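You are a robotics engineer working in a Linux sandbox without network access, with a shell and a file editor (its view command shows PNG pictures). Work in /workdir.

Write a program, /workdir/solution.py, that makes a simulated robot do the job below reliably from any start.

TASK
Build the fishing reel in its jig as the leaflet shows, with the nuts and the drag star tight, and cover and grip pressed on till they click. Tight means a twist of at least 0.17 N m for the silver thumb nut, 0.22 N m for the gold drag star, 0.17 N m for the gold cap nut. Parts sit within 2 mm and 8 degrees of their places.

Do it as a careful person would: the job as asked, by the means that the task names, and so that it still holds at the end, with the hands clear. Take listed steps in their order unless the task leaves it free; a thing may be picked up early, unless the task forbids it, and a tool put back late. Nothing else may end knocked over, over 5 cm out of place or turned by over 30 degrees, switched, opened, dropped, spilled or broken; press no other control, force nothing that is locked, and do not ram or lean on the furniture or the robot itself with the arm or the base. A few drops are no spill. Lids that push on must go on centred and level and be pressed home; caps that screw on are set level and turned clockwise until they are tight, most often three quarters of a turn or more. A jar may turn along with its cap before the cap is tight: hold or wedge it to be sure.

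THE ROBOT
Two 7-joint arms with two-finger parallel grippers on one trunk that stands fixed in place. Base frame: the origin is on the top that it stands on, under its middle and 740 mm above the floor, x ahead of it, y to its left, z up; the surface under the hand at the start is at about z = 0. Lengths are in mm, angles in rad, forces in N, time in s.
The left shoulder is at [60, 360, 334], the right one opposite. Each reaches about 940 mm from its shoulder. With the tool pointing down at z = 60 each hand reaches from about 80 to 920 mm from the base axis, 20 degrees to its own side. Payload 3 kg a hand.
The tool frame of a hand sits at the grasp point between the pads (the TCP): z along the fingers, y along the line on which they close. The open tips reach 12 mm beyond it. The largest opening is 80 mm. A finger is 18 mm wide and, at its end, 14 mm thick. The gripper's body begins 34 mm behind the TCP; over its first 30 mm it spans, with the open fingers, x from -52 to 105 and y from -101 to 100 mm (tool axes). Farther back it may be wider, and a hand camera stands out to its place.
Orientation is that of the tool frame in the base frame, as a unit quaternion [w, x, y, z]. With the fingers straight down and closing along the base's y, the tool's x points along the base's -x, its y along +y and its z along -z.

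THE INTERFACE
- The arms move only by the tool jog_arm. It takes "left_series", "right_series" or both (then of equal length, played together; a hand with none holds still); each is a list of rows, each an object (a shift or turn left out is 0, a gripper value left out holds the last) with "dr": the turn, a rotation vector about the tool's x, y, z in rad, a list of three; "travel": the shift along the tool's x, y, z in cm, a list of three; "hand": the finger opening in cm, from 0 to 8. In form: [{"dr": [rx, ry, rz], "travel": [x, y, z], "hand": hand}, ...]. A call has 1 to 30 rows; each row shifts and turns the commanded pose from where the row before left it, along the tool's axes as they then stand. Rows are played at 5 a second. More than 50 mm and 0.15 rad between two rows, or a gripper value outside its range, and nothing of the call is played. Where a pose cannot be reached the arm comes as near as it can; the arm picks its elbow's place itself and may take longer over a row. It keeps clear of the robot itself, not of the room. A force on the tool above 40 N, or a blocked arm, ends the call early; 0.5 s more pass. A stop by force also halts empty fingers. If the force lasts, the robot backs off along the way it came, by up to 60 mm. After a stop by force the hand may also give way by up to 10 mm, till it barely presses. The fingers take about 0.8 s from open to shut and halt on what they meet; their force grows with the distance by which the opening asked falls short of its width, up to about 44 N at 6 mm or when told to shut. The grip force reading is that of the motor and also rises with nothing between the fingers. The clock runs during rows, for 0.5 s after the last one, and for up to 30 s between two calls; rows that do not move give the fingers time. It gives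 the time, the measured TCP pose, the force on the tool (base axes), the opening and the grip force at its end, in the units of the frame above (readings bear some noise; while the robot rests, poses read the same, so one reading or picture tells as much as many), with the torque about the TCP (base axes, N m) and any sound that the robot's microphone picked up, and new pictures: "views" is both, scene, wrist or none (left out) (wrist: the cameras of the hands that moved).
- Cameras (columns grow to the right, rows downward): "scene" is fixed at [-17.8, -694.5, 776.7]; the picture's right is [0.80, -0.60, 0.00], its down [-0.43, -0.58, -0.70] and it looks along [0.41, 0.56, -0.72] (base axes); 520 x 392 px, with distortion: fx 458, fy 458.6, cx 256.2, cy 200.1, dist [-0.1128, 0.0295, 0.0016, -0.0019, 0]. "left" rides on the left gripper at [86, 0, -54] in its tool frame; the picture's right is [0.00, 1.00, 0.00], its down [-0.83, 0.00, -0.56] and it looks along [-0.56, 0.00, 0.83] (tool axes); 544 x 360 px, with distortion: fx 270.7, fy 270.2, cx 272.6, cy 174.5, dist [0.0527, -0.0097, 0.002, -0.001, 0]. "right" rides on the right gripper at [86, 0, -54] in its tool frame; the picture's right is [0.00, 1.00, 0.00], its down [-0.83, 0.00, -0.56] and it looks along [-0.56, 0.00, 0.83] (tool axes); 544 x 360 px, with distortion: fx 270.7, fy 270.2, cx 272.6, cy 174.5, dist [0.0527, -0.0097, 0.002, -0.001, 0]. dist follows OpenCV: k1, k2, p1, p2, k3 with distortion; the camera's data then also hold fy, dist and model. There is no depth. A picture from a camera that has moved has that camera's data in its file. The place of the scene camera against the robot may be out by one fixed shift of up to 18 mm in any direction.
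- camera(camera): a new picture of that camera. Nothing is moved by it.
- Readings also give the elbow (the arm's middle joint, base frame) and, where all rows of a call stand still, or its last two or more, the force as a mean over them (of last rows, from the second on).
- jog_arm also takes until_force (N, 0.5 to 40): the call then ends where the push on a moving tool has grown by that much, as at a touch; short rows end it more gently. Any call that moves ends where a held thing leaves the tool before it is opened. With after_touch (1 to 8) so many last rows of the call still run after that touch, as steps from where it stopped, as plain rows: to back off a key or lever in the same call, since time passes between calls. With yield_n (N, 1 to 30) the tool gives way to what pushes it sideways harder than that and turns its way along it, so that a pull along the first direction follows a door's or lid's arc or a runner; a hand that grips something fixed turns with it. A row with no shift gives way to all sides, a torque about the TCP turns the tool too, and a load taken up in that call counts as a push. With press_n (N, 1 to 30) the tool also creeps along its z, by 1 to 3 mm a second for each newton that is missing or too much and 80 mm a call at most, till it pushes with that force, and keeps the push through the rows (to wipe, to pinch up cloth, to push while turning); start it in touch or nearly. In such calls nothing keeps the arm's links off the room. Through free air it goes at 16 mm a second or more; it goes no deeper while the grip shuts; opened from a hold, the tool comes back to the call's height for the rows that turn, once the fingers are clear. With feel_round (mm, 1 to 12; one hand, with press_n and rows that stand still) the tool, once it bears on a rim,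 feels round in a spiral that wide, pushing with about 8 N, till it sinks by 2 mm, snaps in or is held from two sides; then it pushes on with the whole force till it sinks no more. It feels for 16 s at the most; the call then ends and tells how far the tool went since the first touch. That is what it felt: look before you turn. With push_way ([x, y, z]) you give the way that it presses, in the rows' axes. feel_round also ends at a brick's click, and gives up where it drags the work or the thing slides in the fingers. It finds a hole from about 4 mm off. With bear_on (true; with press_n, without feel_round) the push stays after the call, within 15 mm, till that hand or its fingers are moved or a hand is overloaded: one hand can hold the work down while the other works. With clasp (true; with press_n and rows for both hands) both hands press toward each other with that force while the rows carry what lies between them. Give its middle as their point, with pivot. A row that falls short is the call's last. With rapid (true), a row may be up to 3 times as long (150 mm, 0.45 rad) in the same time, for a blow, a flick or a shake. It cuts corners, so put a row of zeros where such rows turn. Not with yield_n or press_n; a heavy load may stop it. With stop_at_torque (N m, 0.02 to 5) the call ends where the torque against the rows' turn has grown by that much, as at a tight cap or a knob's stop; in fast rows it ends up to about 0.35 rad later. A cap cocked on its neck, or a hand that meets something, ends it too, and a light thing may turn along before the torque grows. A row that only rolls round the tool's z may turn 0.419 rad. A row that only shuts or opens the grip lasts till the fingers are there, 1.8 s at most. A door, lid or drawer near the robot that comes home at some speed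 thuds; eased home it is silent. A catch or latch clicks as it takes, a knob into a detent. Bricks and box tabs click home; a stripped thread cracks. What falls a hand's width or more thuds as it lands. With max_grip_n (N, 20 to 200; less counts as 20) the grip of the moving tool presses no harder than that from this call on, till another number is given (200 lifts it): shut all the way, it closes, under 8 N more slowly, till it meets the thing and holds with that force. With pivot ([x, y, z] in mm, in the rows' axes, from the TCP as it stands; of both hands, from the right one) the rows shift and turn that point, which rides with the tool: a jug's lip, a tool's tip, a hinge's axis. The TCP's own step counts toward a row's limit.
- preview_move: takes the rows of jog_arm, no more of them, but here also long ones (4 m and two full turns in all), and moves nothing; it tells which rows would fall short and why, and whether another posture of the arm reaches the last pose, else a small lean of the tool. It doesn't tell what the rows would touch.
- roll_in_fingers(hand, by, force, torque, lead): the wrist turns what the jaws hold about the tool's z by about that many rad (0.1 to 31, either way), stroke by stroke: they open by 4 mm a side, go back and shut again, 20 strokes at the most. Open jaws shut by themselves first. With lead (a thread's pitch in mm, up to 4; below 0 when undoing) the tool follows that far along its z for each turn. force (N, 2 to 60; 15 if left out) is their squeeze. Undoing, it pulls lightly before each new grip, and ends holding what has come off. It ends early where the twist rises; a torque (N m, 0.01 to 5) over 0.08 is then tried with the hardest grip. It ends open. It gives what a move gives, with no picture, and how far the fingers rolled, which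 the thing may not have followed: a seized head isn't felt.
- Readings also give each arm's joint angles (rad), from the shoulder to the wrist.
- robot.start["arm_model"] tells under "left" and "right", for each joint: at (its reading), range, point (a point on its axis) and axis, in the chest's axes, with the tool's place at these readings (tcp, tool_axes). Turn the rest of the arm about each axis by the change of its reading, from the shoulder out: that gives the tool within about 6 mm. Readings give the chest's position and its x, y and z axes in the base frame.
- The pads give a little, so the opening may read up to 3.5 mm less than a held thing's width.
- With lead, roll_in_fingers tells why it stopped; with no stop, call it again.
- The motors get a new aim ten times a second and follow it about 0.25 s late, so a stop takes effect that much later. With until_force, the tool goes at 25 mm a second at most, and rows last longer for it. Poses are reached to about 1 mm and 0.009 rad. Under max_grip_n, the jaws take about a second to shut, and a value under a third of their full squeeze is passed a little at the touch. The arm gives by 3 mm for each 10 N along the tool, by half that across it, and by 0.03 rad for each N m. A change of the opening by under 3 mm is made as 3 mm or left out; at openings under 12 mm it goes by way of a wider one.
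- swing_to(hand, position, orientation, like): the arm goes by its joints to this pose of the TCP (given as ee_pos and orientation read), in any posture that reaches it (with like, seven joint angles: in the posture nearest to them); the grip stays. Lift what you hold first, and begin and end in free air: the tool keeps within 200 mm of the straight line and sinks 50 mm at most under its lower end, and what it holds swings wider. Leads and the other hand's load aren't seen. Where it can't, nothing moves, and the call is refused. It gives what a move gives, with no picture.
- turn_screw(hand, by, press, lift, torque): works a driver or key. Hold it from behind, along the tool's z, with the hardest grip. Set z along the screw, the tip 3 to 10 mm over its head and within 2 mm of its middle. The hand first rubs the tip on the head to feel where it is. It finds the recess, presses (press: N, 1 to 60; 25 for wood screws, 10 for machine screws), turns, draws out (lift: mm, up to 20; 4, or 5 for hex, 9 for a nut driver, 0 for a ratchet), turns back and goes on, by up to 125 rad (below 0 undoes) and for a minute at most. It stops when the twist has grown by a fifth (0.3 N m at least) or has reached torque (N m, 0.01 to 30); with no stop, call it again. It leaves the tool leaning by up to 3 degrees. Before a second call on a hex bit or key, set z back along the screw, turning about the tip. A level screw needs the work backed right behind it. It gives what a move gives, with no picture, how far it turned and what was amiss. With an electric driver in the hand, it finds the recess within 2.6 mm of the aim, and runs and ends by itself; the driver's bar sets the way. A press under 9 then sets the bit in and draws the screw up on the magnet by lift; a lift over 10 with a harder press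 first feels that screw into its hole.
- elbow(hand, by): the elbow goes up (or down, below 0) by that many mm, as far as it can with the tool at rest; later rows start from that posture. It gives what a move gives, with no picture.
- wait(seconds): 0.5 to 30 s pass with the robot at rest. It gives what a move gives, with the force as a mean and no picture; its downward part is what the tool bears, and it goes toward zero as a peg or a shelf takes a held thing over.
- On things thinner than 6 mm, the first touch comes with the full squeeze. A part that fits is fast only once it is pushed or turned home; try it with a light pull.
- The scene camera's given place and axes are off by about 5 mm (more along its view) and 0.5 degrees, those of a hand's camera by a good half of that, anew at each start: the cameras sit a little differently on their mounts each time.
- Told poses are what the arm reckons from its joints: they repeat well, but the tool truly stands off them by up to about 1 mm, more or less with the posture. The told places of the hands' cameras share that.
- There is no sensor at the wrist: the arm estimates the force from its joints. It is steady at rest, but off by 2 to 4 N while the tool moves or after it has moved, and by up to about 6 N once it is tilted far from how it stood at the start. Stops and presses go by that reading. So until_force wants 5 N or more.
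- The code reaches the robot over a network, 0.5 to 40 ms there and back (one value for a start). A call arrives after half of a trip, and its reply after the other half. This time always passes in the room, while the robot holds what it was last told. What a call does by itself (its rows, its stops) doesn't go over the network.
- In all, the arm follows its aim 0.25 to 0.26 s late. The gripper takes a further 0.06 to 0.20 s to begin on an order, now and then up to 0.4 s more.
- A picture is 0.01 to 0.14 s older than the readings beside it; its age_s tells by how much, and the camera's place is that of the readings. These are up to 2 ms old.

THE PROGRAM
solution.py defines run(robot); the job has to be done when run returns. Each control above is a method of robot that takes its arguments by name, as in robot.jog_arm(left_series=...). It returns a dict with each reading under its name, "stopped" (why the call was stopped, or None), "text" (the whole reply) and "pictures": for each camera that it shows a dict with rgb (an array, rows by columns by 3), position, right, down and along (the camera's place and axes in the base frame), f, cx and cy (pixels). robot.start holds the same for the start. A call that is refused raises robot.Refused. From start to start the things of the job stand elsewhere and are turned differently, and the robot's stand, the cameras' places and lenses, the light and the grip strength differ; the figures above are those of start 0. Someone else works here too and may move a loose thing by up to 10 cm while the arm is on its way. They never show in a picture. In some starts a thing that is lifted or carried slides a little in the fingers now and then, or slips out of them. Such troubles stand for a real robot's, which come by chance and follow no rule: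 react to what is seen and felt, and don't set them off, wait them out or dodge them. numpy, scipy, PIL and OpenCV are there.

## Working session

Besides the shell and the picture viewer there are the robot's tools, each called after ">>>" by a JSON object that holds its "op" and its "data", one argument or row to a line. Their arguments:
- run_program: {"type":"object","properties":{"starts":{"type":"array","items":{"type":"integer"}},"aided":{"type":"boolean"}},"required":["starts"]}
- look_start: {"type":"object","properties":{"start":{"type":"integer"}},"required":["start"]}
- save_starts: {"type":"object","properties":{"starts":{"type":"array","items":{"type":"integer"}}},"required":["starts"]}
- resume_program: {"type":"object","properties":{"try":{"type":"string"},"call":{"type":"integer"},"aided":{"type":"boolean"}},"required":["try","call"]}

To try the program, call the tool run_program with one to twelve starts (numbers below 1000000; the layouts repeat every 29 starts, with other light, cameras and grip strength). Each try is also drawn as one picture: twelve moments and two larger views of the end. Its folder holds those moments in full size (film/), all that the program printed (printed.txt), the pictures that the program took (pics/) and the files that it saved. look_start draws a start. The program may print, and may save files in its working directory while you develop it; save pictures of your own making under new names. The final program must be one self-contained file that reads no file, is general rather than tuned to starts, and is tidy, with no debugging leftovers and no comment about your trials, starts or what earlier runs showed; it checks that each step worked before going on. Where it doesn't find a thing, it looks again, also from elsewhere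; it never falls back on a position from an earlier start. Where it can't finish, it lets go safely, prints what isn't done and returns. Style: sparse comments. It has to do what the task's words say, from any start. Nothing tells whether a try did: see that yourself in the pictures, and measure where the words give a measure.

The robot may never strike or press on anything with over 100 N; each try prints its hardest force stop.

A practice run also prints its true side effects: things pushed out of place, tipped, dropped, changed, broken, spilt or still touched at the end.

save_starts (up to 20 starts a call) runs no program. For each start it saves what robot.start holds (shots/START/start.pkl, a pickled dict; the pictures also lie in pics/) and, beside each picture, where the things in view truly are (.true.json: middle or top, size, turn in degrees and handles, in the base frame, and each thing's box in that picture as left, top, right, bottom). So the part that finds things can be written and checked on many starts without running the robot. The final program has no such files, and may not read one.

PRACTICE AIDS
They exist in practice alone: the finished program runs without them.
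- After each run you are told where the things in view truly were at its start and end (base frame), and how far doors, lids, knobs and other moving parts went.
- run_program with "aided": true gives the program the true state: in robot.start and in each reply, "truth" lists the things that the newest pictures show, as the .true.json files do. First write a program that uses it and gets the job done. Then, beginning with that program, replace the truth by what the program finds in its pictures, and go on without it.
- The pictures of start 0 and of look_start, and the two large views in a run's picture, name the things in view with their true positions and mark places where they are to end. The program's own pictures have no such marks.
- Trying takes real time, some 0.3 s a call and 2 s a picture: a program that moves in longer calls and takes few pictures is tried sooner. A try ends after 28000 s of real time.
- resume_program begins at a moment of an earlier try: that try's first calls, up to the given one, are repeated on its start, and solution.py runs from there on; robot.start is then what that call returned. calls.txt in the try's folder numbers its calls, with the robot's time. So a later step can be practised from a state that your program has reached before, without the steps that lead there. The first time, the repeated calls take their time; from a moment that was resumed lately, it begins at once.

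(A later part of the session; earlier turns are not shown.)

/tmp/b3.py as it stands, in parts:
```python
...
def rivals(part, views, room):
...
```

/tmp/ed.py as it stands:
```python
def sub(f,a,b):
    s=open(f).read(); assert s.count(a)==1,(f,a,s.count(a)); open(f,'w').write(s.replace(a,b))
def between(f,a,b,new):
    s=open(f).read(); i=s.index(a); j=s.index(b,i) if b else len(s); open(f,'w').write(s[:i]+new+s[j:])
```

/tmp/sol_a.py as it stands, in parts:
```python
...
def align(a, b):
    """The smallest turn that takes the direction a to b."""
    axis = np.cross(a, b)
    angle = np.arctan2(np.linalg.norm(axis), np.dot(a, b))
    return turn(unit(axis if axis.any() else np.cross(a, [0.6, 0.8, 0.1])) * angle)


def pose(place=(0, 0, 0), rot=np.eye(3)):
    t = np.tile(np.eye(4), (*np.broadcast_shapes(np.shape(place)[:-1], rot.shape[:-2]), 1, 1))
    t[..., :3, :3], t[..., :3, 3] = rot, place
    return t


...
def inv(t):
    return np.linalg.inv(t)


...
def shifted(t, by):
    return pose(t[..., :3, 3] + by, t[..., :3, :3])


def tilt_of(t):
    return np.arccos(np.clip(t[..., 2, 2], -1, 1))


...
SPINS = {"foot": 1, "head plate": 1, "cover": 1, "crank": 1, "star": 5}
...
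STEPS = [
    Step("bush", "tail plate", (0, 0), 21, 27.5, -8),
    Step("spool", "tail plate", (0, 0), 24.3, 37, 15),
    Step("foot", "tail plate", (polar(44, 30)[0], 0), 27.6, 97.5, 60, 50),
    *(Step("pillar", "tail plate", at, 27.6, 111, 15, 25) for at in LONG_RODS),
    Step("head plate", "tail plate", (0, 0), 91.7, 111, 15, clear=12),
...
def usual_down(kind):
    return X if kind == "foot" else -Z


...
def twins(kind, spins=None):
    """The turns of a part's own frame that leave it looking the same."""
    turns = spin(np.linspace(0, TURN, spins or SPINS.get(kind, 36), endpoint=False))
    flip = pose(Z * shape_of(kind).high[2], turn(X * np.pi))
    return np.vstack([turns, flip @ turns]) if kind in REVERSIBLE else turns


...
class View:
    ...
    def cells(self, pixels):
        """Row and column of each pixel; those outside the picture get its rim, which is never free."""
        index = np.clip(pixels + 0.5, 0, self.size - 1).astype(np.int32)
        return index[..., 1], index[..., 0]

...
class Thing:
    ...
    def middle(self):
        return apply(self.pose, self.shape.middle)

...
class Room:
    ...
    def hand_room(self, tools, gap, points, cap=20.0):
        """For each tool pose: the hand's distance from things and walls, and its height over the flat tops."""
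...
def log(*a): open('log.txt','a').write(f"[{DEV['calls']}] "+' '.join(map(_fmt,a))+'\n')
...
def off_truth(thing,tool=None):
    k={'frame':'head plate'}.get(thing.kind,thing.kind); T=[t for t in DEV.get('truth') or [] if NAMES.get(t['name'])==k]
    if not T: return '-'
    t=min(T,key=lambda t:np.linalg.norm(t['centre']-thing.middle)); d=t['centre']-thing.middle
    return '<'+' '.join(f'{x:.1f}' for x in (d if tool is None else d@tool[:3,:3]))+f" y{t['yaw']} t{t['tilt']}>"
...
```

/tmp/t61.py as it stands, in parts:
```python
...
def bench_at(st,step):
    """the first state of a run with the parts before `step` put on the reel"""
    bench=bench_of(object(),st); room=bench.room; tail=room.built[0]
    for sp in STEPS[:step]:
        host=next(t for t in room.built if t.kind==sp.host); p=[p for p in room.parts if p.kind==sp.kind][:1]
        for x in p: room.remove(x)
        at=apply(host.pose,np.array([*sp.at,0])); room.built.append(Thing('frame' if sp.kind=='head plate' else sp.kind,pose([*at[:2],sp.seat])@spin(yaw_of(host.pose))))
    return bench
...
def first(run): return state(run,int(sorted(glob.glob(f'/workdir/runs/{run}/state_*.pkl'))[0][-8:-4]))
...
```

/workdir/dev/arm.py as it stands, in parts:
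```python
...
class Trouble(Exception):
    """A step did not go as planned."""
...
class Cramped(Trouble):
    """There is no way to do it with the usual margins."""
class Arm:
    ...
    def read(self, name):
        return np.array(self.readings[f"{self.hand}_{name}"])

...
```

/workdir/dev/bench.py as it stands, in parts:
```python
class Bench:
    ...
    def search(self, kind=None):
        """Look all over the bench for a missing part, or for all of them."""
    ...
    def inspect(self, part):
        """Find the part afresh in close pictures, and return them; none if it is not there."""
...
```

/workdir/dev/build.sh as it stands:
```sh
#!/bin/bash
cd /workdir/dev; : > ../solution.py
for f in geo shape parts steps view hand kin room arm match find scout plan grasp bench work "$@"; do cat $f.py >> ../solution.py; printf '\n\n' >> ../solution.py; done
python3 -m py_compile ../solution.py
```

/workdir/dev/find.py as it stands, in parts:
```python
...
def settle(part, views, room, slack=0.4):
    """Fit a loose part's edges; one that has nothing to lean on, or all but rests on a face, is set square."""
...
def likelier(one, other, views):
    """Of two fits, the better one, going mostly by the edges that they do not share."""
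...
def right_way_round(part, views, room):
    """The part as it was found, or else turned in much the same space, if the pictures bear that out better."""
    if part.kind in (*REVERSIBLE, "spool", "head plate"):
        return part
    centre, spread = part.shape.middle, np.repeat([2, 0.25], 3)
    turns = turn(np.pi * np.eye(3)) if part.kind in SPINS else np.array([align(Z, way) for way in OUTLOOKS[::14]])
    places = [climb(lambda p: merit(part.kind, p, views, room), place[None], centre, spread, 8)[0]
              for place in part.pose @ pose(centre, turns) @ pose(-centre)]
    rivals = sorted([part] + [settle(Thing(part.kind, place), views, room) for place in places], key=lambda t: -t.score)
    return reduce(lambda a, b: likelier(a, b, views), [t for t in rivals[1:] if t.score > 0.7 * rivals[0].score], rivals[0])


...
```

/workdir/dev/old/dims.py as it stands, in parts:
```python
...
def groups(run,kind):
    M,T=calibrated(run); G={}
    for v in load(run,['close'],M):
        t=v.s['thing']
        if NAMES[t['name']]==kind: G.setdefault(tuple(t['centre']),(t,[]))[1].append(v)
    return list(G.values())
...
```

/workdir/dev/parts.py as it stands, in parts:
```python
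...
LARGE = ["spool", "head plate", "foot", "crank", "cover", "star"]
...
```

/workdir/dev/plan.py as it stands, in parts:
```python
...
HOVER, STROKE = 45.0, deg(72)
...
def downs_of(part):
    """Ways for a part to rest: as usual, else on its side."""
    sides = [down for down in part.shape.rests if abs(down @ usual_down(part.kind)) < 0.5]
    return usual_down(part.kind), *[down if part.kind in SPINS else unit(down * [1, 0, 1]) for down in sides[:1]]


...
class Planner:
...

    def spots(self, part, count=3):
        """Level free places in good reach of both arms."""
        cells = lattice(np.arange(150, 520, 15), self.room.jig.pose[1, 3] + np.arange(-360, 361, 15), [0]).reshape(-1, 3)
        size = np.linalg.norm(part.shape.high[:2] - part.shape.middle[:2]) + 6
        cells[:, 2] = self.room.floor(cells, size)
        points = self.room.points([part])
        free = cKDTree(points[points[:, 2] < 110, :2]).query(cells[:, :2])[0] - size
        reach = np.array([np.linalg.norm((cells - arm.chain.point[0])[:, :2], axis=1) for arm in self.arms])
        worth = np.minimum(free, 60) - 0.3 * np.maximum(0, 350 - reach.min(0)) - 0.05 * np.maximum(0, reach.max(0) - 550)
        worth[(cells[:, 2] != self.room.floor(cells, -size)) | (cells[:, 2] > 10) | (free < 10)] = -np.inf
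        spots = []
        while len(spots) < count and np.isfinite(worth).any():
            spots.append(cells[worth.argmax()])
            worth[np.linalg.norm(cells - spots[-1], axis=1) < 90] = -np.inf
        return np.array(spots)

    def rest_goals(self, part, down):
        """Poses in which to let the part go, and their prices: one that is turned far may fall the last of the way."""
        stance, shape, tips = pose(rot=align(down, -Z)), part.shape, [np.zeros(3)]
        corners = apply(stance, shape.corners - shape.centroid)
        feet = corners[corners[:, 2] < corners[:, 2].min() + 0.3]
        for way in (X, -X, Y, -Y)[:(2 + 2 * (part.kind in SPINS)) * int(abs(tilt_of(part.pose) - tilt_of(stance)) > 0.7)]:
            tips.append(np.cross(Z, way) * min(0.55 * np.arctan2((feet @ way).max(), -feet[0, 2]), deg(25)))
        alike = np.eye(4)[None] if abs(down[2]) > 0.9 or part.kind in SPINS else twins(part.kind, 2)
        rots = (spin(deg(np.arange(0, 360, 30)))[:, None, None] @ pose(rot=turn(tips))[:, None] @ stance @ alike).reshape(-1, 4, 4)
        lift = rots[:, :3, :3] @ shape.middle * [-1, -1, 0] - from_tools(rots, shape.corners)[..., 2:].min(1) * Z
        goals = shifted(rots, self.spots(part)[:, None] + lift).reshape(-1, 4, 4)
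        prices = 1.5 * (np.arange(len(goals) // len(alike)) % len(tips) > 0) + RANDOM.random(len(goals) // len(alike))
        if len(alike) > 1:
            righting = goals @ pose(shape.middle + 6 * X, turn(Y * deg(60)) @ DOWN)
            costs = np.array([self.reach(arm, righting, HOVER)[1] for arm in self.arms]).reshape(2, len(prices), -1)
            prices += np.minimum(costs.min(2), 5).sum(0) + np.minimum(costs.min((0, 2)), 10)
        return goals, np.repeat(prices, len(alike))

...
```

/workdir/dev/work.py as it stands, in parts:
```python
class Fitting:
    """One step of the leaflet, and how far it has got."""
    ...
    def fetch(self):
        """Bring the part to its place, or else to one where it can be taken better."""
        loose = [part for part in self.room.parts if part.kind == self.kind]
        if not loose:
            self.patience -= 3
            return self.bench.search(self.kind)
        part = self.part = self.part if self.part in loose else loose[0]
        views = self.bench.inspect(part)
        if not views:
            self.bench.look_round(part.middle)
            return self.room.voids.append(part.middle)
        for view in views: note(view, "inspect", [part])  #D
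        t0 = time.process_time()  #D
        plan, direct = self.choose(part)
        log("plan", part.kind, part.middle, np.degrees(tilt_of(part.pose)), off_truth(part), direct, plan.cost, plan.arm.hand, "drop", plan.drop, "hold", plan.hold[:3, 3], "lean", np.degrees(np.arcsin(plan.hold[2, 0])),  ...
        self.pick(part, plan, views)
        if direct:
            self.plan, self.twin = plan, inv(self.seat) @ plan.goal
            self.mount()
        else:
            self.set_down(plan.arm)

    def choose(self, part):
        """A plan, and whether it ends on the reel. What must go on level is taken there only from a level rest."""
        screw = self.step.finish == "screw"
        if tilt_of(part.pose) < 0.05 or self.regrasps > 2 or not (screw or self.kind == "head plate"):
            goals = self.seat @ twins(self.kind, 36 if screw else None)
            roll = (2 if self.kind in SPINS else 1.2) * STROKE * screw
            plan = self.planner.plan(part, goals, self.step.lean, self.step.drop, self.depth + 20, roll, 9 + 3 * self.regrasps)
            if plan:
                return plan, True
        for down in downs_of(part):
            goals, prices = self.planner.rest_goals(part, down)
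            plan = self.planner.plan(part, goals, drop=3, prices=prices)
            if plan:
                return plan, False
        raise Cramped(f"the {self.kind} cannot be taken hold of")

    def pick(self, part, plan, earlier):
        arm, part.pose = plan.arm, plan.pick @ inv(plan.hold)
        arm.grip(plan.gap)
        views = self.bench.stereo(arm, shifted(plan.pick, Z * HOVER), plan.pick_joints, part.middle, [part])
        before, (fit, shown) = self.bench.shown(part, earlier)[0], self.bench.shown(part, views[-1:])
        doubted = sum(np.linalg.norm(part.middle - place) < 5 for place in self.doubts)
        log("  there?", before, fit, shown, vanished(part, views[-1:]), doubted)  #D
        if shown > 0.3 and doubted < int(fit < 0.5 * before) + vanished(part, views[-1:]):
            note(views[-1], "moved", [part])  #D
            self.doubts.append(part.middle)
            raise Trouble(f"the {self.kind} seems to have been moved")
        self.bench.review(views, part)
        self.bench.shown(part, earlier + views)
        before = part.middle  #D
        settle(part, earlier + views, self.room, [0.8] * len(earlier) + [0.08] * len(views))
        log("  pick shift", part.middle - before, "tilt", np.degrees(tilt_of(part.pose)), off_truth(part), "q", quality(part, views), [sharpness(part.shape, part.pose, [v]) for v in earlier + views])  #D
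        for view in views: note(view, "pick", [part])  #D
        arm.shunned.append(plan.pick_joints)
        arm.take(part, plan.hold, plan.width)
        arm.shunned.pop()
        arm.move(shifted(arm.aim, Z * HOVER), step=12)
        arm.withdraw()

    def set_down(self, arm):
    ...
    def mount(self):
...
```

```bash
cd /workdir; python3 - <<'E'
exec(open('/tmp/ed.py').read())
sub('dev/find.py','''    rivals = sorted([part] + [settle(Thing(part.kind, place), views, room) for place in places], key=lambda t: -t.score)
    return reduce(lambda a, b: likelier(a, b, views), [t for t in rivals[1:] if t.score > 0.7 * rivals[0].score], rivals[0])
''','''    best, *rivals = sorted([part] + [settle(Thing(part.kind, place), views, room) for place in places], key=lambda t: -t.score)
    for rival in rivals:
        if rival.score > 0.7 * best.score and (part.kind in SPINS or tilt_of(inv(best.pose) @ rival.pose) > 1):
            best = likelier(best, rival, views)
    return best
''')
E
grep -vE "held|lower|press|stroke" runs/034_start44/log.txt | cut -c1-200 | head -70; cat /tmp/t61.py | head -40
```

```text
[39]   survey for None (spool head plate foot crank cover star bush gear cap pillar pillar nut nut pinion steel washer sleeve black washer black washer grip)
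[88]   found spool (368.84 457.28 47.62) 9.44 3498.25 <0.2 -0.3 -0.6 y-140.0 t10>
[88]   found head plate (303.17 128.79 47.48) 0.00 4156.98 <-0.2 -0.8 0.5 y-8.0 t0>
[88]   found foot (281.84 458.78 13.99) 90.00 2213.58 <0.2 -0.8 -1.0 y-25.0 t90>
[88]   found crank (503.59 -276.88 14.83) 0.00 1191.38 <-0.6 -1.1 0.2 y-39.0 t0>
[88]   found cover (150.37 2.04 12.47) 0.00 1255.72 <-0.4 -1.0 0.5 y46.0 t0>
[88]   found star (348.61 -343.62 15.92) 0.00 948.76 -
[88]   found bush (306.22 231.27 18.30) 0.00 361.43 <-0.2 -1.3 -0.3 y-24.0 t0>
[88]   found gear (326.35 -475.75 5.12) 0.00 470.27 <-1.3 -0.3 -0.1 y-4.0 t0>
[88]   found cap (200.95 -217.98 7.02) 0.00 424.64 -
[88]   found pillar (227.69 271.44 42.25) 0.00 1136.16 <0.3 -0.4 -0.2 y-94.0 t0>
[88]   found pillar (223.83 216.50 42.14) 0.00 1093.39 <0.2 -0.5 -0.1 y-94.0 t0>
[88]   found nut (495.38 381.04 7.07) 0.00 403.92 <-0.4 -1.0 -0.1 y-83.0 t0>
[88]   found nut (388.61 247.13 17.16) 0.00 392.45 <-0.6 -0.1 -0.2 y105.0 t0>
[88]   found pinion (453.97 6.96 8.64) 29.14 127.08 <-3.0 0.0 -2.6 y74.0 t0>
[88]   found steel washer (350.77 -209.10 19.58) 0.00 1480.85 <-0.8 -0.9 0.4 y-90.0 t0>
[88]   found sleeve (237.97 -356.76 15.29) 32.22 189.26 <-1.0 -0.2 -0.3 y42.0 t34>
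[88]   found black washer (350.75 -138.89 19.24) 0.00 1318.93 <-0.7 -1.1 -0.2 y-90.0 t0>
[88]   found black washer (350.66 -279.27 19.25) 0.00 1283.95 <-0.7 -0.7 -0.2 y-90.0 t0>
[88]   found grip (402.07 -10.19 16.09) 0.00 454.38 -
[88] mat ((0.00 -596.21) (696.51 600.79)) jig (285.51 0.79) missing () /workdir/runs/034_start44
[89] == STEP 0 bush t 167.00 real 459.08 cpu 130.30 MB 444
[99] plan bush (305.97 231.39 18.02) 0.00 <0.0 -1.4 -0.0 y-24.0 t0> False 0.92 right drop 0.00 hold (0.00 0.00 14.70) lean 0.00 cpu 24.84
[108]   there? 0.72 0.63 1.00 False 0
[108]   pick shift (0.46 -0.47 0.11) tilt 0.00 <-0.4 -0.9 -0.1 y-24.0 t0> q (0.75 2.00) (0.36 0.38 0.30 0.33)
[111]   gap 21.20 22 18.60 (0.02 -0.13 -0.17) (0.20 0.50 1.90)
[119]   set down (420.00 90.79 0.00) -0.17
[125] plan bush (420.27 91.44 8.08) 0.00 <-0.3 -0.4 -0.1 y-50.0 t0> False 0.15 left drop 0.00 hold (0.00 0.00 14.70) lean 0.00 cpu 16.92
[135]   there? 0.78 0.74 1.00 False 0
[135]   pick shift (-0.50 -0.23 0.18) tilt 0.00 <0.2 -0.2 -0.3 y-50.0 t0> q (0.76 2.00) (0.34 0.40 0.44 0.30)
[138]   gap 21.40 22 18.50 (0.10 0.05 0.56) (-0.30 -0.10 0.90)
[147]   set down (180.00 -104.21 0.00) 0.36
[154] plan bush (180.90 -104.32 8.10) 0.00 <-0.9 -0.7 -0.1 y-91.0 t0> False 0.08 left drop 0.00 hold (0.00 0.00 14.70) lean 0.00 cpu 21.55
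[159]   there? 0.78 0.73 1.00 False 0
[159]   pick shift (-0.43 0.22 0.23) tilt 0.00 <-0.5 -0.9 -0.3 y-91.0 t0> q (0.77 2.00) (0.45 0.33 0.33 0.46)
[162]   gap 21.20 22 17.70 (0.14 0.33 -0.07) (0.90 -0.20 0.80)
[169]   set down (180.00 -104.21 0.00) 0.23
[175] plan bush (180.62 -104.57 8.03) 0.00 <-0.6 -0.4 -0.0 y-141.0 t0> False 0.06 left drop 0.00 hold (0.00 0.00 14.70) lean 0.00 cpu 22.31
[182]   there? 0.79 0.81 1.00 False 0
[182]   pick shift (0.01 0.22 0.23) tilt 0.00 <-0.6 -0.7 -0.3 y-141.0 t0> q (0.79 2.00) (0.55 0.41 0.36 0.37)
[185]   gap 21.10 22 17.80 (0.19 0.05 -0.24) (-0.90 0.60 0.70)
[186]    SLID
[191]   set down (180.00 -104.21 0.00) -0.74
[198] plan bush (177.04 -102.83 8.01) 0.00 <-0.0 -1.2 -0.0 y-136.0 t0> False 0.09 left drop 0.00 hold (0.00 0.00 14.70) lean 0.00 cpu 20.78
[203]   there? 0.80 0.78 1.00 False 0
[203]   pick shift (0.29 -0.03 0.32) tilt 0.00 <-0.3 -1.1 -0.3 y-136.0 t0> q (0.79 2.00) (0.40 0.50 0.35 0.41)
[206]   gap 21.20 22 17.80 (-0.14 -0.02 0.14) (0.50 -1.20 0.60)
[214]   set down (180.00 -104.21 0.00) 0.34
[222] plan bush (180.88 -104.38 8.09) 0.00 <-0.9 -0.6 -0.1 y112.0 t0> False 0.08 left drop 0.00 hold (0.00 0.00 14.70) lean 0.00 cpu 34.10
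[231]   there? 0.76 0.74 1.00 False 0
[231]   pick shift (-0.31 -0.05 0.29) tilt 0.00 <-0.6 -0.6 -0.4 y112.0 t0> q (0.78 2.00) (0.49 0.31 0.36 0.28)
[234]   gap 21.40 22 18.40 (0.36 -0.10 0.28) (-0.50 -0.50 1.80)
[235]    SLID
[240]   set down (180.00 -104.21 0.00) 0.08
[246] plan bush (180.60 -106.94 8.08) 0.00 <-0.6 -0.1 -0.1 y137.0 t0> False 0.06 left drop 0.00 hold (0.00 0.00 14.70) lean 0.00 cpu 26.30
[252]   there? 0.81 0.74 1.00 False 0
[252]   pick shift (0.01 0.15 0.20) tilt 0.00 <-0.6 -0.2 -0.3 y137.0 t0> q (0.79 2.00) (0.43 0.42 0.45 0.34)
[255]   gap 21.40 22 18.00 (-0.18 0.31 0.47) (0.70 0.70 0.40)
[256]    SLID
[261]   set down (180.00 -104.21 0.00) -0.23
[271] plan bush (179.02 -106.46 8.06) 0.00 <-1.0 -1.5 -0.1 y109.0 t0> False 0.06 left drop 0.00 hold (0.00 0.00 14.70) lean 0.00 cpu 30.84
[280]   there? 0.80 0.82 1.00 False 0
[280]   pick shift (0.07 -0.49 0.24) tilt 0.00 <-1.1 -1.1 -0.3 y109.0 t0> q (0.81 2.00) (0.38 0.33 0.46 0.31)
[283]   gap 21.40 22 18.30 (0.28 -0.70 -0.00) (0.40 -1.20 1.70)
[291]   set down (180.00 -104.21 0.00) -0.00
[297] plan bush (180.70 -103.95 8.08) 0.00 <-0.7 -1.1 -0.1 y-136.0 t0> False 0.05 left drop 0.00 hold (0.00 0.00 14.70) lean 0.00 cpu 27.16
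[302]   there? 0.79 0.71 1.00 False 0
[302]   pick shift (-0.29 0.04 0.25) tilt 0.00 <-0.4 -1.1 -0.3 y-136.0 t0> q (0.77 2.00) (0.49 0.40 0.39 0.41)
[305]   gap 21.20 22 18.90 (-0.22 0.01 0.33) (-0.40 -0.20 0.80)
[312]   set down (180.00 -104.21 0.00) 0.13
# planner on the true hard poses of the dev layouts and on random placements
import os,sys,json; os.makedirs('/tmp/dry',exist_ok=True); os.chdir('/tmp/dry')
exec(open('/workdir/solution.py').read())
def state(run,call): return pickle.load(open(f'/workdir/runs/{run}/state_{call:04d}.pkl','rb'))
def bench_at(st,step):
    """the first state of a run with the parts before `step` put on the reel"""
    bench=bench_of(object(),st); room=bench.room; tail=room.built[0]
    for sp in STEPS[:step]:
        host=next(t for t in room.built if t.kind==sp.host); p=[p for p in room.parts if p.kind==sp.kind][:1]
        for x in p: room.remove(x)
        at=apply(host.pose,np.array([*sp.at,0])); room.built.append(Thing('frame' if sp.kind=='head plate' else sp.kind,pose([*at[:2],sp.seat])@spin(yaw_of(host.pose))))
    return bench
def chain(bench,step,part,rng,verbose=False):
    f=Fitting(STEPS[step],bench); out=[]
    for i in range(5):
        t0=time.process_time()
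        try: plan,direct=f.choose(part)
        except Trouble as e: out.append('FAIL'); return False,out
        out.append(f"{'direct' if direct else 'rest'} c{plan.cost:.1f} {plan.arm.hand[0]} t{np.degrees(tilt_of(plan.goal)):.0f} lean{np.degrees(np.arcsin(plan.pick[2,0])):.0f} cpu{time.process_time()-t0:.0f}")
        if direct: return True,out
        arm=plan.arm; part.pose=plan.pick@inv(plan.hold); bench.room.remove(part); arm.load,arm.load_pose=part,inv(plan.hold)
        rd=arm.readings; rd[arm.hand+'_finger_gap']=plan.width; rd[arm.hand+'_ee_pos']=plan.pick[:3,3]; rd[arm.hand+'_orientation']=Rotation.from_matrix(plan.pick[:3,:3]).as_quat(scalar_first=True); rd[arm.hand+'_joint angles']=plan.pick_joints
        try: goal,q=f.planner.put_down(arm)
        except Trouble: out.append('NOPLACE'); arm.load=None; bench.room.parts.append(part); return False,out
        arm.load=None; bench.room.parts.append(part); f.regrasps+=1
        out[-1]+=f" -> t{np.degrees(tilt_of(goal)):.0f}"
        down=max(downs_of(part),key=lambda d:max(-(goal@tw)[2,:3]@d for tw in twins(part.kind,2 if part.kind not in SPINS else None)))
        tw=max(twins(part.kind,2 if part.kind not in SPINS else None),key=lambda tw:-(goal@tw)[2,:3]@down); goal=goal@tw
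        c=apply(goal,part.shape.middle); P=pose(c,align(goal[:3,:3]@down,-Z))@pose(-c)@goal
        P[2,3]+=bench.room.floor(c)-apply(P,part.shape.corners)[:,2].min(); part.pose=P
    return False,out
def first(run): return state(run,int(sorted(glob.glob(f'/workdir/runs/{run}/state_*.pkl'))[0][-8:-4]))
def drop(bench,part,down,rng,xy=None):
    room=bench.room; jy=room.jig.pose[1,3]; jx=room.jig.pose[0,3]; others=room.points([part]); T=cKDTree(others)
    for _ in range(999):
        P=spin(rng.uniform(0,7))@pose(rot=align(down,-Z)); c=np.array([jx+rng.uniform(-235,305),jy+rng.uniform(-520,520),0]) if xy is None else np.array([*xy,0.])
        P=shifted(P,c-apply(P,part.shape.middle)*[1,1,0]); C=apply(P,part.shape.corners); h=np.r_[room.floor(C,1),room.floor(C,-1)]
        if np.ptp(h) or h[0]>10: continue
        P[2,3]+=h[0]-C[:,2].min(); pts=apply(P,part.shape.shell); pts=pts[pts[:,2]>h[0]+4] if (pts[:,2]>h[0]+4).any() else pts+4*Z
        o=others[others[:,2]>h[0]+1]
```

View /workdir/runs/034_start44/film.png

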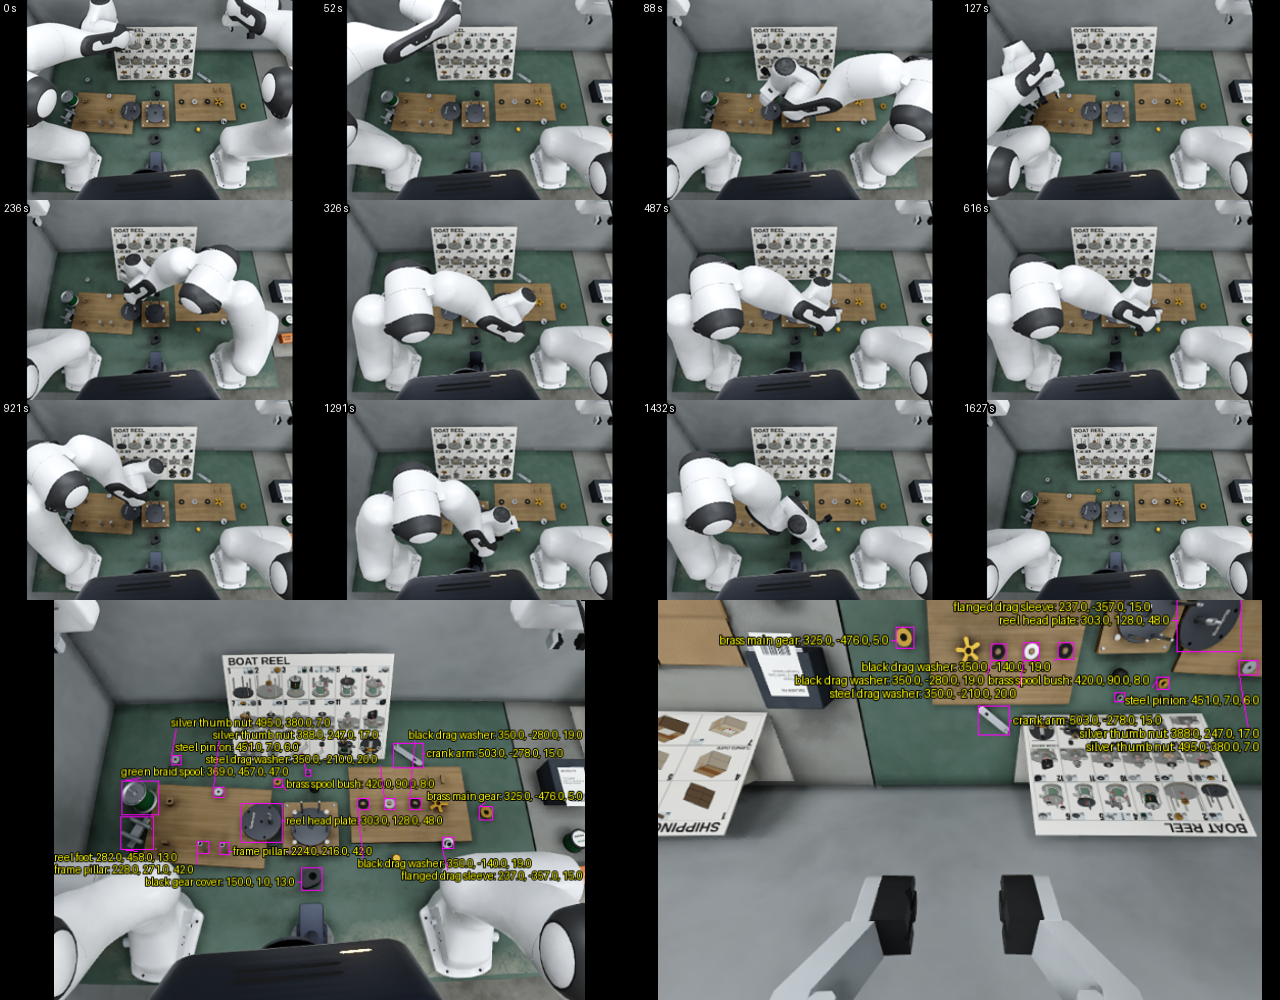

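```bash
cd /workdir; python3 - <<'E'
exec(open('/tmp/ed.py').read())
between('dev/work.py','''        t0 = time.process_time()  #D
        plan, direct''','    def pick(self','''        t0 = time.process_time()  #D
        plan, direct = self.choose(part)
        if not plan or not direct and self.regrasps and part.pose[2, :3] @ usual_down(self.kind) < -0.99:
            for other in self.hindrances(part):
                seen = self.bench.inspect(other)
                shift = seen and self.rest_plan(other)
                log("hindrance", other.kind, other.middle, bool(shift))  #D
                if shift:
                    part, plan, views = other, shift, seen
                    break
        if not plan:
            raise Cramped(f"the {self.kind} cannot be taken hold of")
        log("plan", part.kind, part.middle, np.degrees(tilt_of(part.pose)), off_truth(part), direct, plan.cost, plan.arm.hand, "drop", plan.drop, "hold", plan.hold[:3, 3], "lean", np.degrees(np.arcsin(plan.hold[2, 0])), "cpu", time.process_time() - t0)  #D
        self.pick(part, plan, views)
        if direct:
            self.plan, self.twin = plan, inv(self.seat) @ plan.goal
            self.mount()
        else:
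            self.set_down(plan.arm)

    def choose(self, part):
        """A plan, and whether it ends on the reel. What must go on level is taken there only from a level rest."""
        screw = self.step.finish == "screw"
        if tilt_of(part.pose) < 0.05 or self.regrasps > 2 or not (screw or self.kind == "head plate"):
            goals = self.seat @ twins(self.kind, 36 if screw else None)
            roll = (2 if self.kind in SPINS else 1.2) * STROKE * screw
            plan = self.planner.plan(part, goals, self.step.lean, self.step.drop, self.depth + 20, roll, 9 + 3 * self.regrasps)
            if plan:
                return plan, True
        return self.rest_plan(part), False

    def rest_plan(self, part):
        for down in downs_of(part):
            goals, prices = self.planner.rest_goals(part, down)
            plan = self.planner.plan(part, goals, drop=3, prices=prices)
            if plan:
                return plan

    def hindrances(self, part):
        """The loose parts that lie where the hand would go if the bench were clear, the worst first."""
        others, self.room.parts = [p for p in self.room.parts if p is not part], [part]
        plan, direct = self.choose(part)
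        self.room.parts += others
        if not plan:
            return []
        tools = np.array([plan.pick, shifted(plan.goal @ plan.hold, Z * plan.drop)][:1 + direct])
        room = {other: self.room.hand_room(tools, plan.gap, other.points)[0].min() for other in others}
        return sorted([other for other in others if room[other] < 4], key=room.get)

''')
sub('dev/work.py','''            raise Trouble(f"the {self.kind} seems to have been moved")''','''            raise Trouble(f"the {part.kind} seems to have been moved")''')
sub('dev/plan.py','''        size = np.linalg.norm(part.shape.high[:2] - part.shape.middle[:2]) + 6
''','''        size = np.linalg.norm((part.shape.corners - part.shape.middle) @ align(down, -Z)[:2].T, axis=1).max() + 8
''')
sub('dev/plan.py','def spots(self, part, count=3):','def spots(self, part, down, count=3):')
sub('dev/plan.py','self.spots(part)[','self.spots(part, down)[')
sub('dev/plan.py','''        worth[(cells[:, 2] != ''','''        worth -= 30 * (np.linalg.norm((cells - part.middle)[:, :2], axis=1) < 70) * (part.pose[2, :3] @ down < -0.99)
        worth[(cells[:, 2] != ''')
E
cd dev; ./build.sh devlib devrun; cat > /tmp/t81.py <<'E'
exec(open('/tmp/t61.py').read().split("def drop")[0])
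st=first('034_start44'); b=bench_at(st,0); f=Fitting(STEPS[0],b); part=[p for p in b.room.parts if p.kind=='bush'][0]
t0=time.time(); H=f.hindrances(part); print([h.kind for h in H],time.time()-t0)
for h in H:
    print(f.planner.spots(h,usual_down(h.kind))); p=f.rest_plan(h); print(p and (p.cost,p.goal[:3,3]),time.time()-t0)
    h.pose=p.goal; pl,d=f.choose(part); print(d,pl.cost)
for run in sorted(os.listdir('/workdir/runs')):
    if run[:3] in('027','028','032','034') and glob.glob(f'/workdir/runs/{run}/state*'):
        b=bench_at(first(run),0); f=Fitting(STEPS[0],b)
        print(run,[(p.kind[:5],len(f.planner.spots(p,d))) for p in b.room.parts if p.kind in LARGE[:4] for d in downs_of(p)])
E
python3 /tmp/t81.py
```

```text
['head plate'] 15.336737632751465
[[ 150.   -119.21    0.  ]
 [ 480.    285.79    0.  ]
 [ 300.    315.79   10.  ]]
(0.636852683709046, array([480.  , 285.79,   0.  ])) 21.05476665496826
True 4.1905488928727745
027_start0 [('spool', 3), ('spool', 3), ('head ', 3), ('head ', 3), ('foot', 3), ('foot', 3), ('crank', 3), ('crank', 3)]
027_start11 [('spool', 3), ('spool', 3), ('head ', 3), ('head ', 3), ('foot', 3), ('foot', 3), ('crank', 3), ('crank', 3)]
027_start14 [('spool', 3), ('spool', 3), ('head ', 3), ('head ', 2), ('foot', 3), ('foot', 3), ('crank', 3), ('crank', 3)]
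027_start5 [('spool', 3), ('spool', 3), ('head ', 3), ('head ', 2), ('foot', 3), ('foot', 3), ('crank', 3), ('crank', 3)]
027_start8 [('spool', 3), ('spool', 3), ('head ', 3), ('head ', 3), ('foot', 3), ('foot', 3), ('crank', 3), ('crank', 3)]
027_start9 [('spool', 3), ('spool', 2), ('head ', 2), ('head ', 2), ('foot', 3), ('foot', 3), ('crank', 2), ('crank', 2)]
028_start29 [('spool', 3), ('spool', 3), ('head ', 3), ('head ', 3), ('foot', 3), ('foot', 3), ('crank', 3), ('crank', 3)]
028_start34 [('spool', 3), ('spool', 3), ('head ', 3), ('head ', 2), ('foot', 3), ('foot', 3), ('crank', 3), ('crank', 3)]
028_start37 [('spool', 3), ('spool', 3), ('head ', 3), ('head ', 3), ('foot', 3), ('foot', 3), ('crank', 3), ('crank', 3)]
028_start38 [('spool', 3), ('spool', 2), ('head ', 2), ('head ', 2), ('foot', 3), ('foot', 3), ('crank', 2), ('crank', 2)]
028_start43 [('spool', 3), ('spool', 3), ('head ', 3), ('head ', 2), ('foot', 3), ('foot', 3), ('crank', 3), ('crank', 3)]
028_start45 [('spool', 3), ('spool', 3), ('head ', 3), ('head ', 3), ('foot', 3), ('foot', 3), ('crank', 3), ('crank', 3)]
032_start30 [('spool', 3), ('spool', 3), ('head ', 3), ('head ', 2), ('foot', 3), ('foot', 3), ('crank', 3), ('crank', 3)]
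032_start32 [('spool', 3), ('spool', 3), ('head ', 3), ('head ', 2), ('foot', 3), ('foot', 3), ('crank', 3), ('crank', 3)]
032_start33 [('spool', 3), ('spool', 3), ('head ', 3), ('head ', 3), ('foot', 3), ('foot', 3), ('crank', 3), ('crank', 3)]
032_start35 [('spool', 3), ('spool', 3), ('head ', 3), ('head ', 3), ('foot', 3), ('foot', 3), ('crank', 3), ('crank', 3)]
032_start36 [('spool', 3), ('spool', 3), ('head ', 3), ('head ', 3), ('foot', 3), ('foot', 3), ('crank', 3), ('crank', 3)]
032_start39 [('spool', 3), ('spool', 3), ('head ', 3), ('head ', 1), ('foot', 3), ('foot', 3), ('crank', 3), ('crank', 3)]
034_start41 [('spool', 3), ('spool', 3), ('head ', 3), ('head ', 3), ('foot', 3), ('foot', 3), ('crank', 3), ('crank', 3)]
034_start42 [('spool', 3), ('spool', 3), ('head ', 3), ('head ', 3), ('foot', 3), ('foot', 3), ('crank', 3), ('crank', 3)]
034_start44 [('spool', 3), ('spool', 3), ('head ', 3), ('head ', 0), ('foot', 3), ('foot', 3), ('crank', 3), ('crank', 3)]
034_start46 [('spool', 3), ('spool', 2), ('head ', 3), ('head ', 1), ('foot', 3), ('foot', 3), ('crank', 3), ('crank', 2)]
034_start47 [('spool', 3), ('spool', 1), ('head ', 2), ('head ', 2), ('foot', 3), ('foot', 3), ('crank', 3), ('crank', 3)]
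034_start72 [('spool', 3), ('spool', 3), ('head ', 3), ('head ', 2), ('foot', 3), ('foot', 3), ('crank', 3), ('crank', 3)]
034_start74 [('spool', 3), ('spool', 3), ('head ', 3), ('head ', 3), ('foot', 3), ('foot', 3), ('crank', 3), ('crank', 3)]
```

```bash
cd /workdir; for r in runs/02[7-9]* runs/03*; do grep -B1 SLID $r/log.txt | grep held | sed "s|^|${r#runs/} |"; done | cut -c1-170; grep -h held runs/02[7-9]*/log.txt runs/03*/log.txt | wc -l
```

```text
027_start8 [426]    held (-3.10 -0.03 0.11) px 4.91 (0.49 0.50 0.40 0.42) true <-0.4 -0.3 -0.6 y-86.0 t90>
027_start8 [454]    held (-2.75 -0.22 0.49) px 3.70 (0.57 0.64 0.66 0.34) true <0.6 -0.1 -0.3 y-86.0 t90>
027_start8 [512]    held (-2.11 -0.20 0.18) px 3.26 (0.56 0.63 0.60 0.31) true <-0.2 -0.1 -0.2 y-88.0 t90>
028_start29 [1400]    held (-2.84 0.09 -0.33) px 6.09 (0.32 0.46 0.38 0.39) true <-0.4 -0.3 -1.4 y-100.0 t0>
028_start29 [1608]    held (-8.62 -0.06 7.91) px 4.99 (0.47 0.55 0.55 0.54) true -
028_start29 [1702]    held (-0.41 -0.29 4.62) px 9.79 (0.30 0.77 0.77 0.81) true -
028_start34 [217]    held (0.43 0.27 4.51) px 6.41 (0.30 0.52 0.62 0.47) true <0.0 0.7 3.9 y-55.0 t1>
028_start34 [422]    held (-2.45 0.13 10.31) px 14.87 (0.35 0.37 0.39 0.38) true <-0.2 -2.5 6.1 y-94.0 t15>
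028_start37 [142]    held (-2.01 -0.01 -0.04) px 3.47 (0.48 0.61 0.58 0.38) true <0.5 -0.3 0.3 y89.0 t90>
028_start37 [290]    held (-3.55 0.05 1.67) px 3.22 (0.38 0.57 0.57 0.56) true <-1.5 -0.2 1.3 y90.0 t180>
028_start43 [227]    held (-2.50 -0.15 0.06) px 4.28 (0.28 0.30 0.25 0.28) true <-0.1 -1.3 0.1 y-93.0 t1>
032_start33 [1257]    held (0.14 -0.26 0.95) px 5.00 (0.55 0.29 0.30 0.27) true <-0.4 0.4 0.3 y-93.0 t2>
032_start35 [323]    held (-2.56 -0.16 10.57) px 16.25 (0.23 0.26 0.27 0.28) true <0.9 -0.3 9.8 y-89.0 t23>
032_start35 [325]    held (-3.22 -0.14 11.32) px 14.13 (0.37 0.39 0.38 0.39) true <3.9 -0.0 -0.1 y-89.0 t23>
032_start36 [108]    held (-3.21 -0.06 0.49) px 4.50 (0.24 0.84 0.87 0.85) true <-0.2 0.0 -0.8 y-147.0 t0>
034_start41 [355]    held (-2.92 -0.04 10.46) px 15.88 (0.41 0.44 0.44 0.42) true <-0.6 -1.6 2.8 y-93.0 t9>
034_start41 [1251]    held (-2.99 0.03 -0.09) px 5.46 (0.24 0.41 0.37 0.31) true -
034_start42 [1586]    held (-8.25 -0.02 -0.22) px 15.09 (0.31 0.30 0.27 0.39) true -
034_start42 [1625]    held (-5.33 0.04 6.05) px 8.03 (0.29 0.53 0.50 0.51) true -
034_start44 [186]    held (-3.06 0.22 0.87) px 3.23 (0.61 0.67 0.70 0.19) true <0.1 -0.9 0.3 y-140.0 t0>
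034_start44 [235]    held (-2.15 -0.15 0.20) px 3.23 (0.59 0.67 0.67 0.34) true <0.8 0.3 0.4 y112.0 t1>
034_start44 [256]    held (-3.01 -0.08 0.69) px 3.49 (0.61 0.68 0.71 0.28) true <0.2 0.3 0.3 y137.0 t0>
034_start44 [375]    held (-3.01 -0.13 0.54) px 3.83 (0.53 0.69 0.71 0.58) true <0.3 -1.1 0.3 y88.0 t1>
034_start44 [479]    held (-2.98 0.06 0.87) px 3.05 (0.57 0.64 0.68 0.15) true <-0.3 0.2 0.3 y59.0 t0>
034_start44 [631]    held (-3.10 -0.08 0.62) px 3.82 (0.47 0.69 0.71 0.62) true <0.1 0.4 0.3 y177.0 t1>
034_start46 [163]    held (-0.12 0.93 3.99) px 5.69 (0.37 0.55 0.58 0.56) true <-1.0 -0.0 4.0 y148.0 t0>
034_start46 [584]    held (0.29 0.15 2.45) px 6.22 (0.23 0.50 0.50 0.50) true <-0.3 0.7 3.0 y-65.0 t1>
034_start47 [272]    held (-3.90 0.01 2.42) px 3.47 (0.48 0.48 0.49 0.50) true <-0.9 -0.3 1.4 y-90.0 t0>
034_start72 [1206]    held (-8.87 -0.09 -0.01) px 13.13 (0.54 0.62 0.60 0.39) true <0.2 -0.6 -0.1 y-101.0 t0>
034_start72 [1213]    held (-0.31 0.10 7.85) px 17.58 (0.48 0.47 0.47 0.52) true <7.8 1.4 0.1 y150.0 t0>
1324grep: runs/029_start9/log.txt: No such file or directory
grep: runs/033_start0/log.txt: No such file or directory
```

```bash
cd /workdir; python3 - <<'E'
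import re,glob
for f in sorted(glob.glob('runs/02[7-9]*/log.txt')+glob.glob('runs/03*/log.txt')):
    L=open(f).read().split('\n'); kind=''
    for i,l in enumerate(L):
        if '] plan' in l: kind=l.split('plan ')[1].split(' (')[0]
        m=re.search(r'held .* true <(\S+) (\S+) (\S+) ',l)
        if m and max(abs(float(x)) for x in m.groups())>2.2 and kind not in('star',) and 'start44' not in f: print(f[5:16],kind,l[:130],'SLID' in L[i+1])
E
```

```text
027_start0/ spool [161]    held (-0.22 -0.34 0.04) px 0.83 (0.69 0.62 0.62 0.61) true <-0.8 -0.2 2.3 y57.0 t1> False
027_start8/ bush [429]    held (-0.33 0.05 0.13) px 0.43 (0.60 0.49 0.54 0.53) true <3.1 -0.1 -0.8 y-87.0 t88> False
027_start8/ bush [457]    held (-0.43 0.02 0.29) px 0.44 (0.71 0.42 0.42 0.27) true <2.7 -0.2 -0.7 y-116.0 t87> False
028_start29 spool [210]    held (1.11 -0.19 0.53) px 2.16 (0.62 0.52 0.52 0.49) true <-0.1 -0.4 3.6 y57.0 t1> False
028_start29 spool [212]    held (1.61 0.01 0.65) px 2.93 (0.60 0.47 0.48 0.51) true <-0.4 0.0 4.0 y57.0 t1> False
028_start34 spool [217]    held (0.43 0.27 4.51) px 6.41 (0.30 0.52 0.62 0.47) true <0.0 0.7 3.9 y-55.0 t1> True
028_start34 spool [219]    held (0.33 -0.30 0.82) px 1.53 (0.64 0.61 0.60 0.61) true <-2.1 0.3 4.8 y-56.0 t0> False
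028_start34 head plate [420]    held (-0.13 0.09 0.17) px 0.32 (0.28 0.26 0.26 0.24) true <1.8 -1.3 14.0 y-92.0 t32> False
028_start34 head plate [422]    held (-2.45 0.13 10.31) px 14.87 (0.35 0.37 0.39 0.38) true <-0.2 -2.5 6.1 y-94.0 t15> True
028_start34 head plate [424]    held (0.12 -0.07 -0.11) px 0.15 (0.49 0.42 0.42 0.44) true <2.7 -2.7 -4.0 y-94.0 t15> False
028_start34 head plate [444]    held (-0.17 0.07 0.51) px 0.79 (0.50 0.32 0.32 0.23) true <-3.5 0.1 10.2 y-89.0 t0> False
028_start34 nut [678]    held (-0.17 0.07 0.10) px 0.44 (0.29 0.19 0.14 0.08) true <4.2 -0.6 1.4 y-117.0 t54> False
028_start34 nut [683]    held (-0.04 -0.02 -0.20) px 0.53 (0.33 0.13 0.13 0.11) true <3.5 -0.5 0.5 y-123.0 t87> False
028_start37 foot [292]    held (0.79 0.02 0.09) px 1.35 (0.67 0.30 0.28 0.25) true <2.9 0.3 -0.6 y90.0 t180> False
028_start43 steel washer [1125]    held (-1.14 0.34 1.72) px 2.18 (0.63 0.70 0.70 0.68) true <-1.2 0.4 2.4 y158.0 t1> False
032_start33 spool [189]    held (0.16 0.10 0.12) px 0.44 (0.42 0.38 0.37 0.34) true <0.6 -0.1 2.3 y40.0 t1> False
032_start33 spool [223]    held (0.54 0.05 0.60) px 1.59 (0.35 0.25 0.24 0.28) true <1.5 -0.3 2.8 y34.0 t3> False
032_start35 head plate [323]    held (-2.56 -0.16 10.57) px 16.25 (0.23 0.26 0.27 0.28) true <0.9 -0.3 9.8 y-89.0 t23> True
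032_start35 head plate [325]    held (-3.22 -0.14 11.32) px 14.13 (0.37 0.39 0.38 0.39) true <3.9 -0.0 -0.1 y-89.0 t23> True
032_start35 head plate [327]    held (0.02 -0.24 -0.14) px 0.48 (0.50 0.43 0.43 0.42) true <7.2 0.6 -11.5 y-89.0 t23> False
032_start36 bush [115]    held (-0.31 0.22 0.40) px 0.66 (0.90 0.23 0.23 0.19) true <2.9 0.2 -0.9 y-175.0 t1> False
032_start36 bush [117]    held (-0.02 0.12 0.23) px 0.53 (0.89 0.24 0.24 0.25) true <3.1 -0.3 -1.0 y-175.0 t1> False
034_start41 head plate [355]    held (-2.92 -0.04 10.46) px 15.88 (0.41 0.44 0.44 0.42) true <-0.6 -1.6 2.8 y-93.0 t9> True
034_start41 head plate [357]    held (-0.01 -0.07 -0.10) px 0.25 (0.55 0.43 0.44 0.41) true <1.6 -1.4 -7.3 y-93.0 t9> False
034_start46 spool [163]    held (-0.12 0.93 3.99) px 5.69 (0.37 0.55 0.58 0.56) true <-1.0 -0.0 4.0 y148.0 t0> True
034_start46 nut [584]    held (0.29 0.15 2.45) px 6.22 (0.23 0.50 0.50 0.50) true <-0.3 0.7 3.0 y-65.0 t1> True
034_start47 foot [274]    held (0.28 0.03 -0.14) px 0.29 (0.59 0.50 0.37 0.29) true <3.2 -0.3 -1.3 y-90.0 t0> False
034_start47 crank [1249]    held (0.13 0.07 -0.05) px 0.38 (0.49 0.30 0.31 0.34) true <-2.1 -0.4 2.3 y89.0 t12> False
034_start72 crank [1213]    held (-0.31 0.10 7.85) px 17.58 (0.48 0.47 0.47 0.52) true <7.8 1.4 0.1 y150.0 t0> True
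```

```bash
cd /workdir; grep -vE "press|stroke" runs/034_start74/log.txt | sed -n '22,70p' | cut -c1-200
```

```text
[99] == STEP 0 bush t 194.50 real 525.96 cpu 130.25 MB 463
[105] plan bush (401.91 560.41 8.06) 0.00 <0.1 -1.4 -0.1 y161.0 t0> True 3.74 left drop 0.00 hold (-3.00 0.00 20.70) lean -8.00 cpu 10.75
[112]   there? 0.80 0.84 1.00 False 0
[112]   pick shift (0.26 0.56 0.23) tilt 0.00 <-0.2 -2.0 -0.3 y161.0 t0> q (0.78 2.00) (0.38 0.30 0.37 0.48)
[115]   gap 21.20 22 18.60 (-0.33 0.24 0.24) (-0.60 0.60 1.10)
[116]    held (-0.15 0.13 -0.24) px 0.83 (0.82 0.78 0.29 0.24) true <-1.9 0.1 0.6 y161.0 t1>
[132]    held (0.03 0.11 0.07) px 0.37 (0.63 0.17 0.17 0.12) true <-2.0 0.2 1.1 y81.0 t0>
[132]   host tail plate (1.65 -0.37 0.85) (-0.07 -0.07 0.22) (0.35 0.20 0.20 0.15 0.15) yaw 0.30 -
[134]    held (0.14 -0.15 -0.19) px 0.45 (0.67 0.21 0.21 0.15) true <-1.7 0.0 0.4 y82.0 t0>
[135]    lower -0.11 (-2.30 0.30 1.50) False {'head pan, tilt': [0.361, 1.14]}
[135]   inserted (0.97 0.13 2.89) drop 0.00 inside 5.00
[143]   host tail plate (-0.11 -0.12 -0.29) (-0.04 0.02 -0.13) (0.36 0.21 0.20 0.14 0.16) yaw 0.17 -
[143]   check (0.23 4.23 6.08 7.57) (0.75 0.44 0.36 0.33) 0 (-0.15 -0.20 0.23) true <-1.3 0.2 -0.2 y82.0 t0>
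[144] == STEP 1 spool t 274.10 real 620.66 cpu 145.75 MB 463
[154] plan spool (248.91 227.55 54.86) 17.23 <-0.9 -0.5 -0.9 y-179.0 t18> True 0.46 right drop 0.00 hold (0.00 0.00 87.50) lean 15.00 cpu 0.58
[160]   there? 0.83 0.66 1.00 False 0
[160]   pick shift (-0.67 -0.05 -0.09) tilt 17.34 <-0.2 -0.5 -0.8 y-179.0 t18> q (0.69 1.92) (0.28 0.34 0.28 0.36 0.37)
[163]   gap 6.50 6.20 36.70 (0.14 0.11 0.13) (1.10 0.40 -0.30)
[164]    held (0.03 0.35 0.01) px 0.72 (0.70 0.49 0.49 0.22) true <0.1 -0.5 0.7 y-179.0 t18>
[167] TROUBLE the spool slipped out
[177]   found spool (150.54 171.49 34.91) 90.60 1444.74 <0.5 -0.5 1.1 y87.0 t90>
[188]   review nut (185.14 269.42 7.04) (181.34 296.14 6.97)
[188] TROUBLE the nut was moved
[197] plan spool (151.42 170.48 36.11) 90.04 <-0.4 0.5 -0.1 y87.0 t90> False 11.20 right drop 3.00 hold (-9.00 0.00 71.50) lean -60.00 cpu 9.15
[208]   there? 0.72 0.70 1.00 False 0
[208]   pick shift (-0.01 -0.11 0.81) tilt 90.11 <-0.4 0.6 -0.9 y87.0 t90> q (0.73 2.00) (0.27 0.33 0.30 0.33 0.37)
[211]   gap 70.20 71 19.10 (-0.05 -0.25 0.45) (0.10 -0.60 0.40)
[212]    held (0.30 0.47 0.20) px 1.99 (0.56 0.39 0.28 0.25) true <-1.4 0.3 1.5 y86.0 t89>
[218] TROUBLE the right arm was stopped: stopped (right hand): the held thing left the tool; the commanded pose is now the measured one
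[228]   survey for spool (spool)
[284]   survey for spool (spool)
[340]   survey for spool (spool)
[393]   survey for spool (spool)
[451]   survey for spool (spool)
[507]   survey for spool (spool)
[560]   survey for spool (spool)
[618]   survey for spool (spool)
[674]   survey for spool (spool)
[727]   survey for spool (spool)
[785]   survey for spool (spool)
[841]   survey for spool (spool)
[894]   survey for spool (spool)
[952]   survey for spool (spool)
[1008]   survey for spool (spool)
[1061]   survey for spool (spool)
[1119]   survey for spool (spool)
[1175]   survey for spool (spool)
[1230] Traceback (most recent call last):
  File "solution.py", line 2282, in run
```

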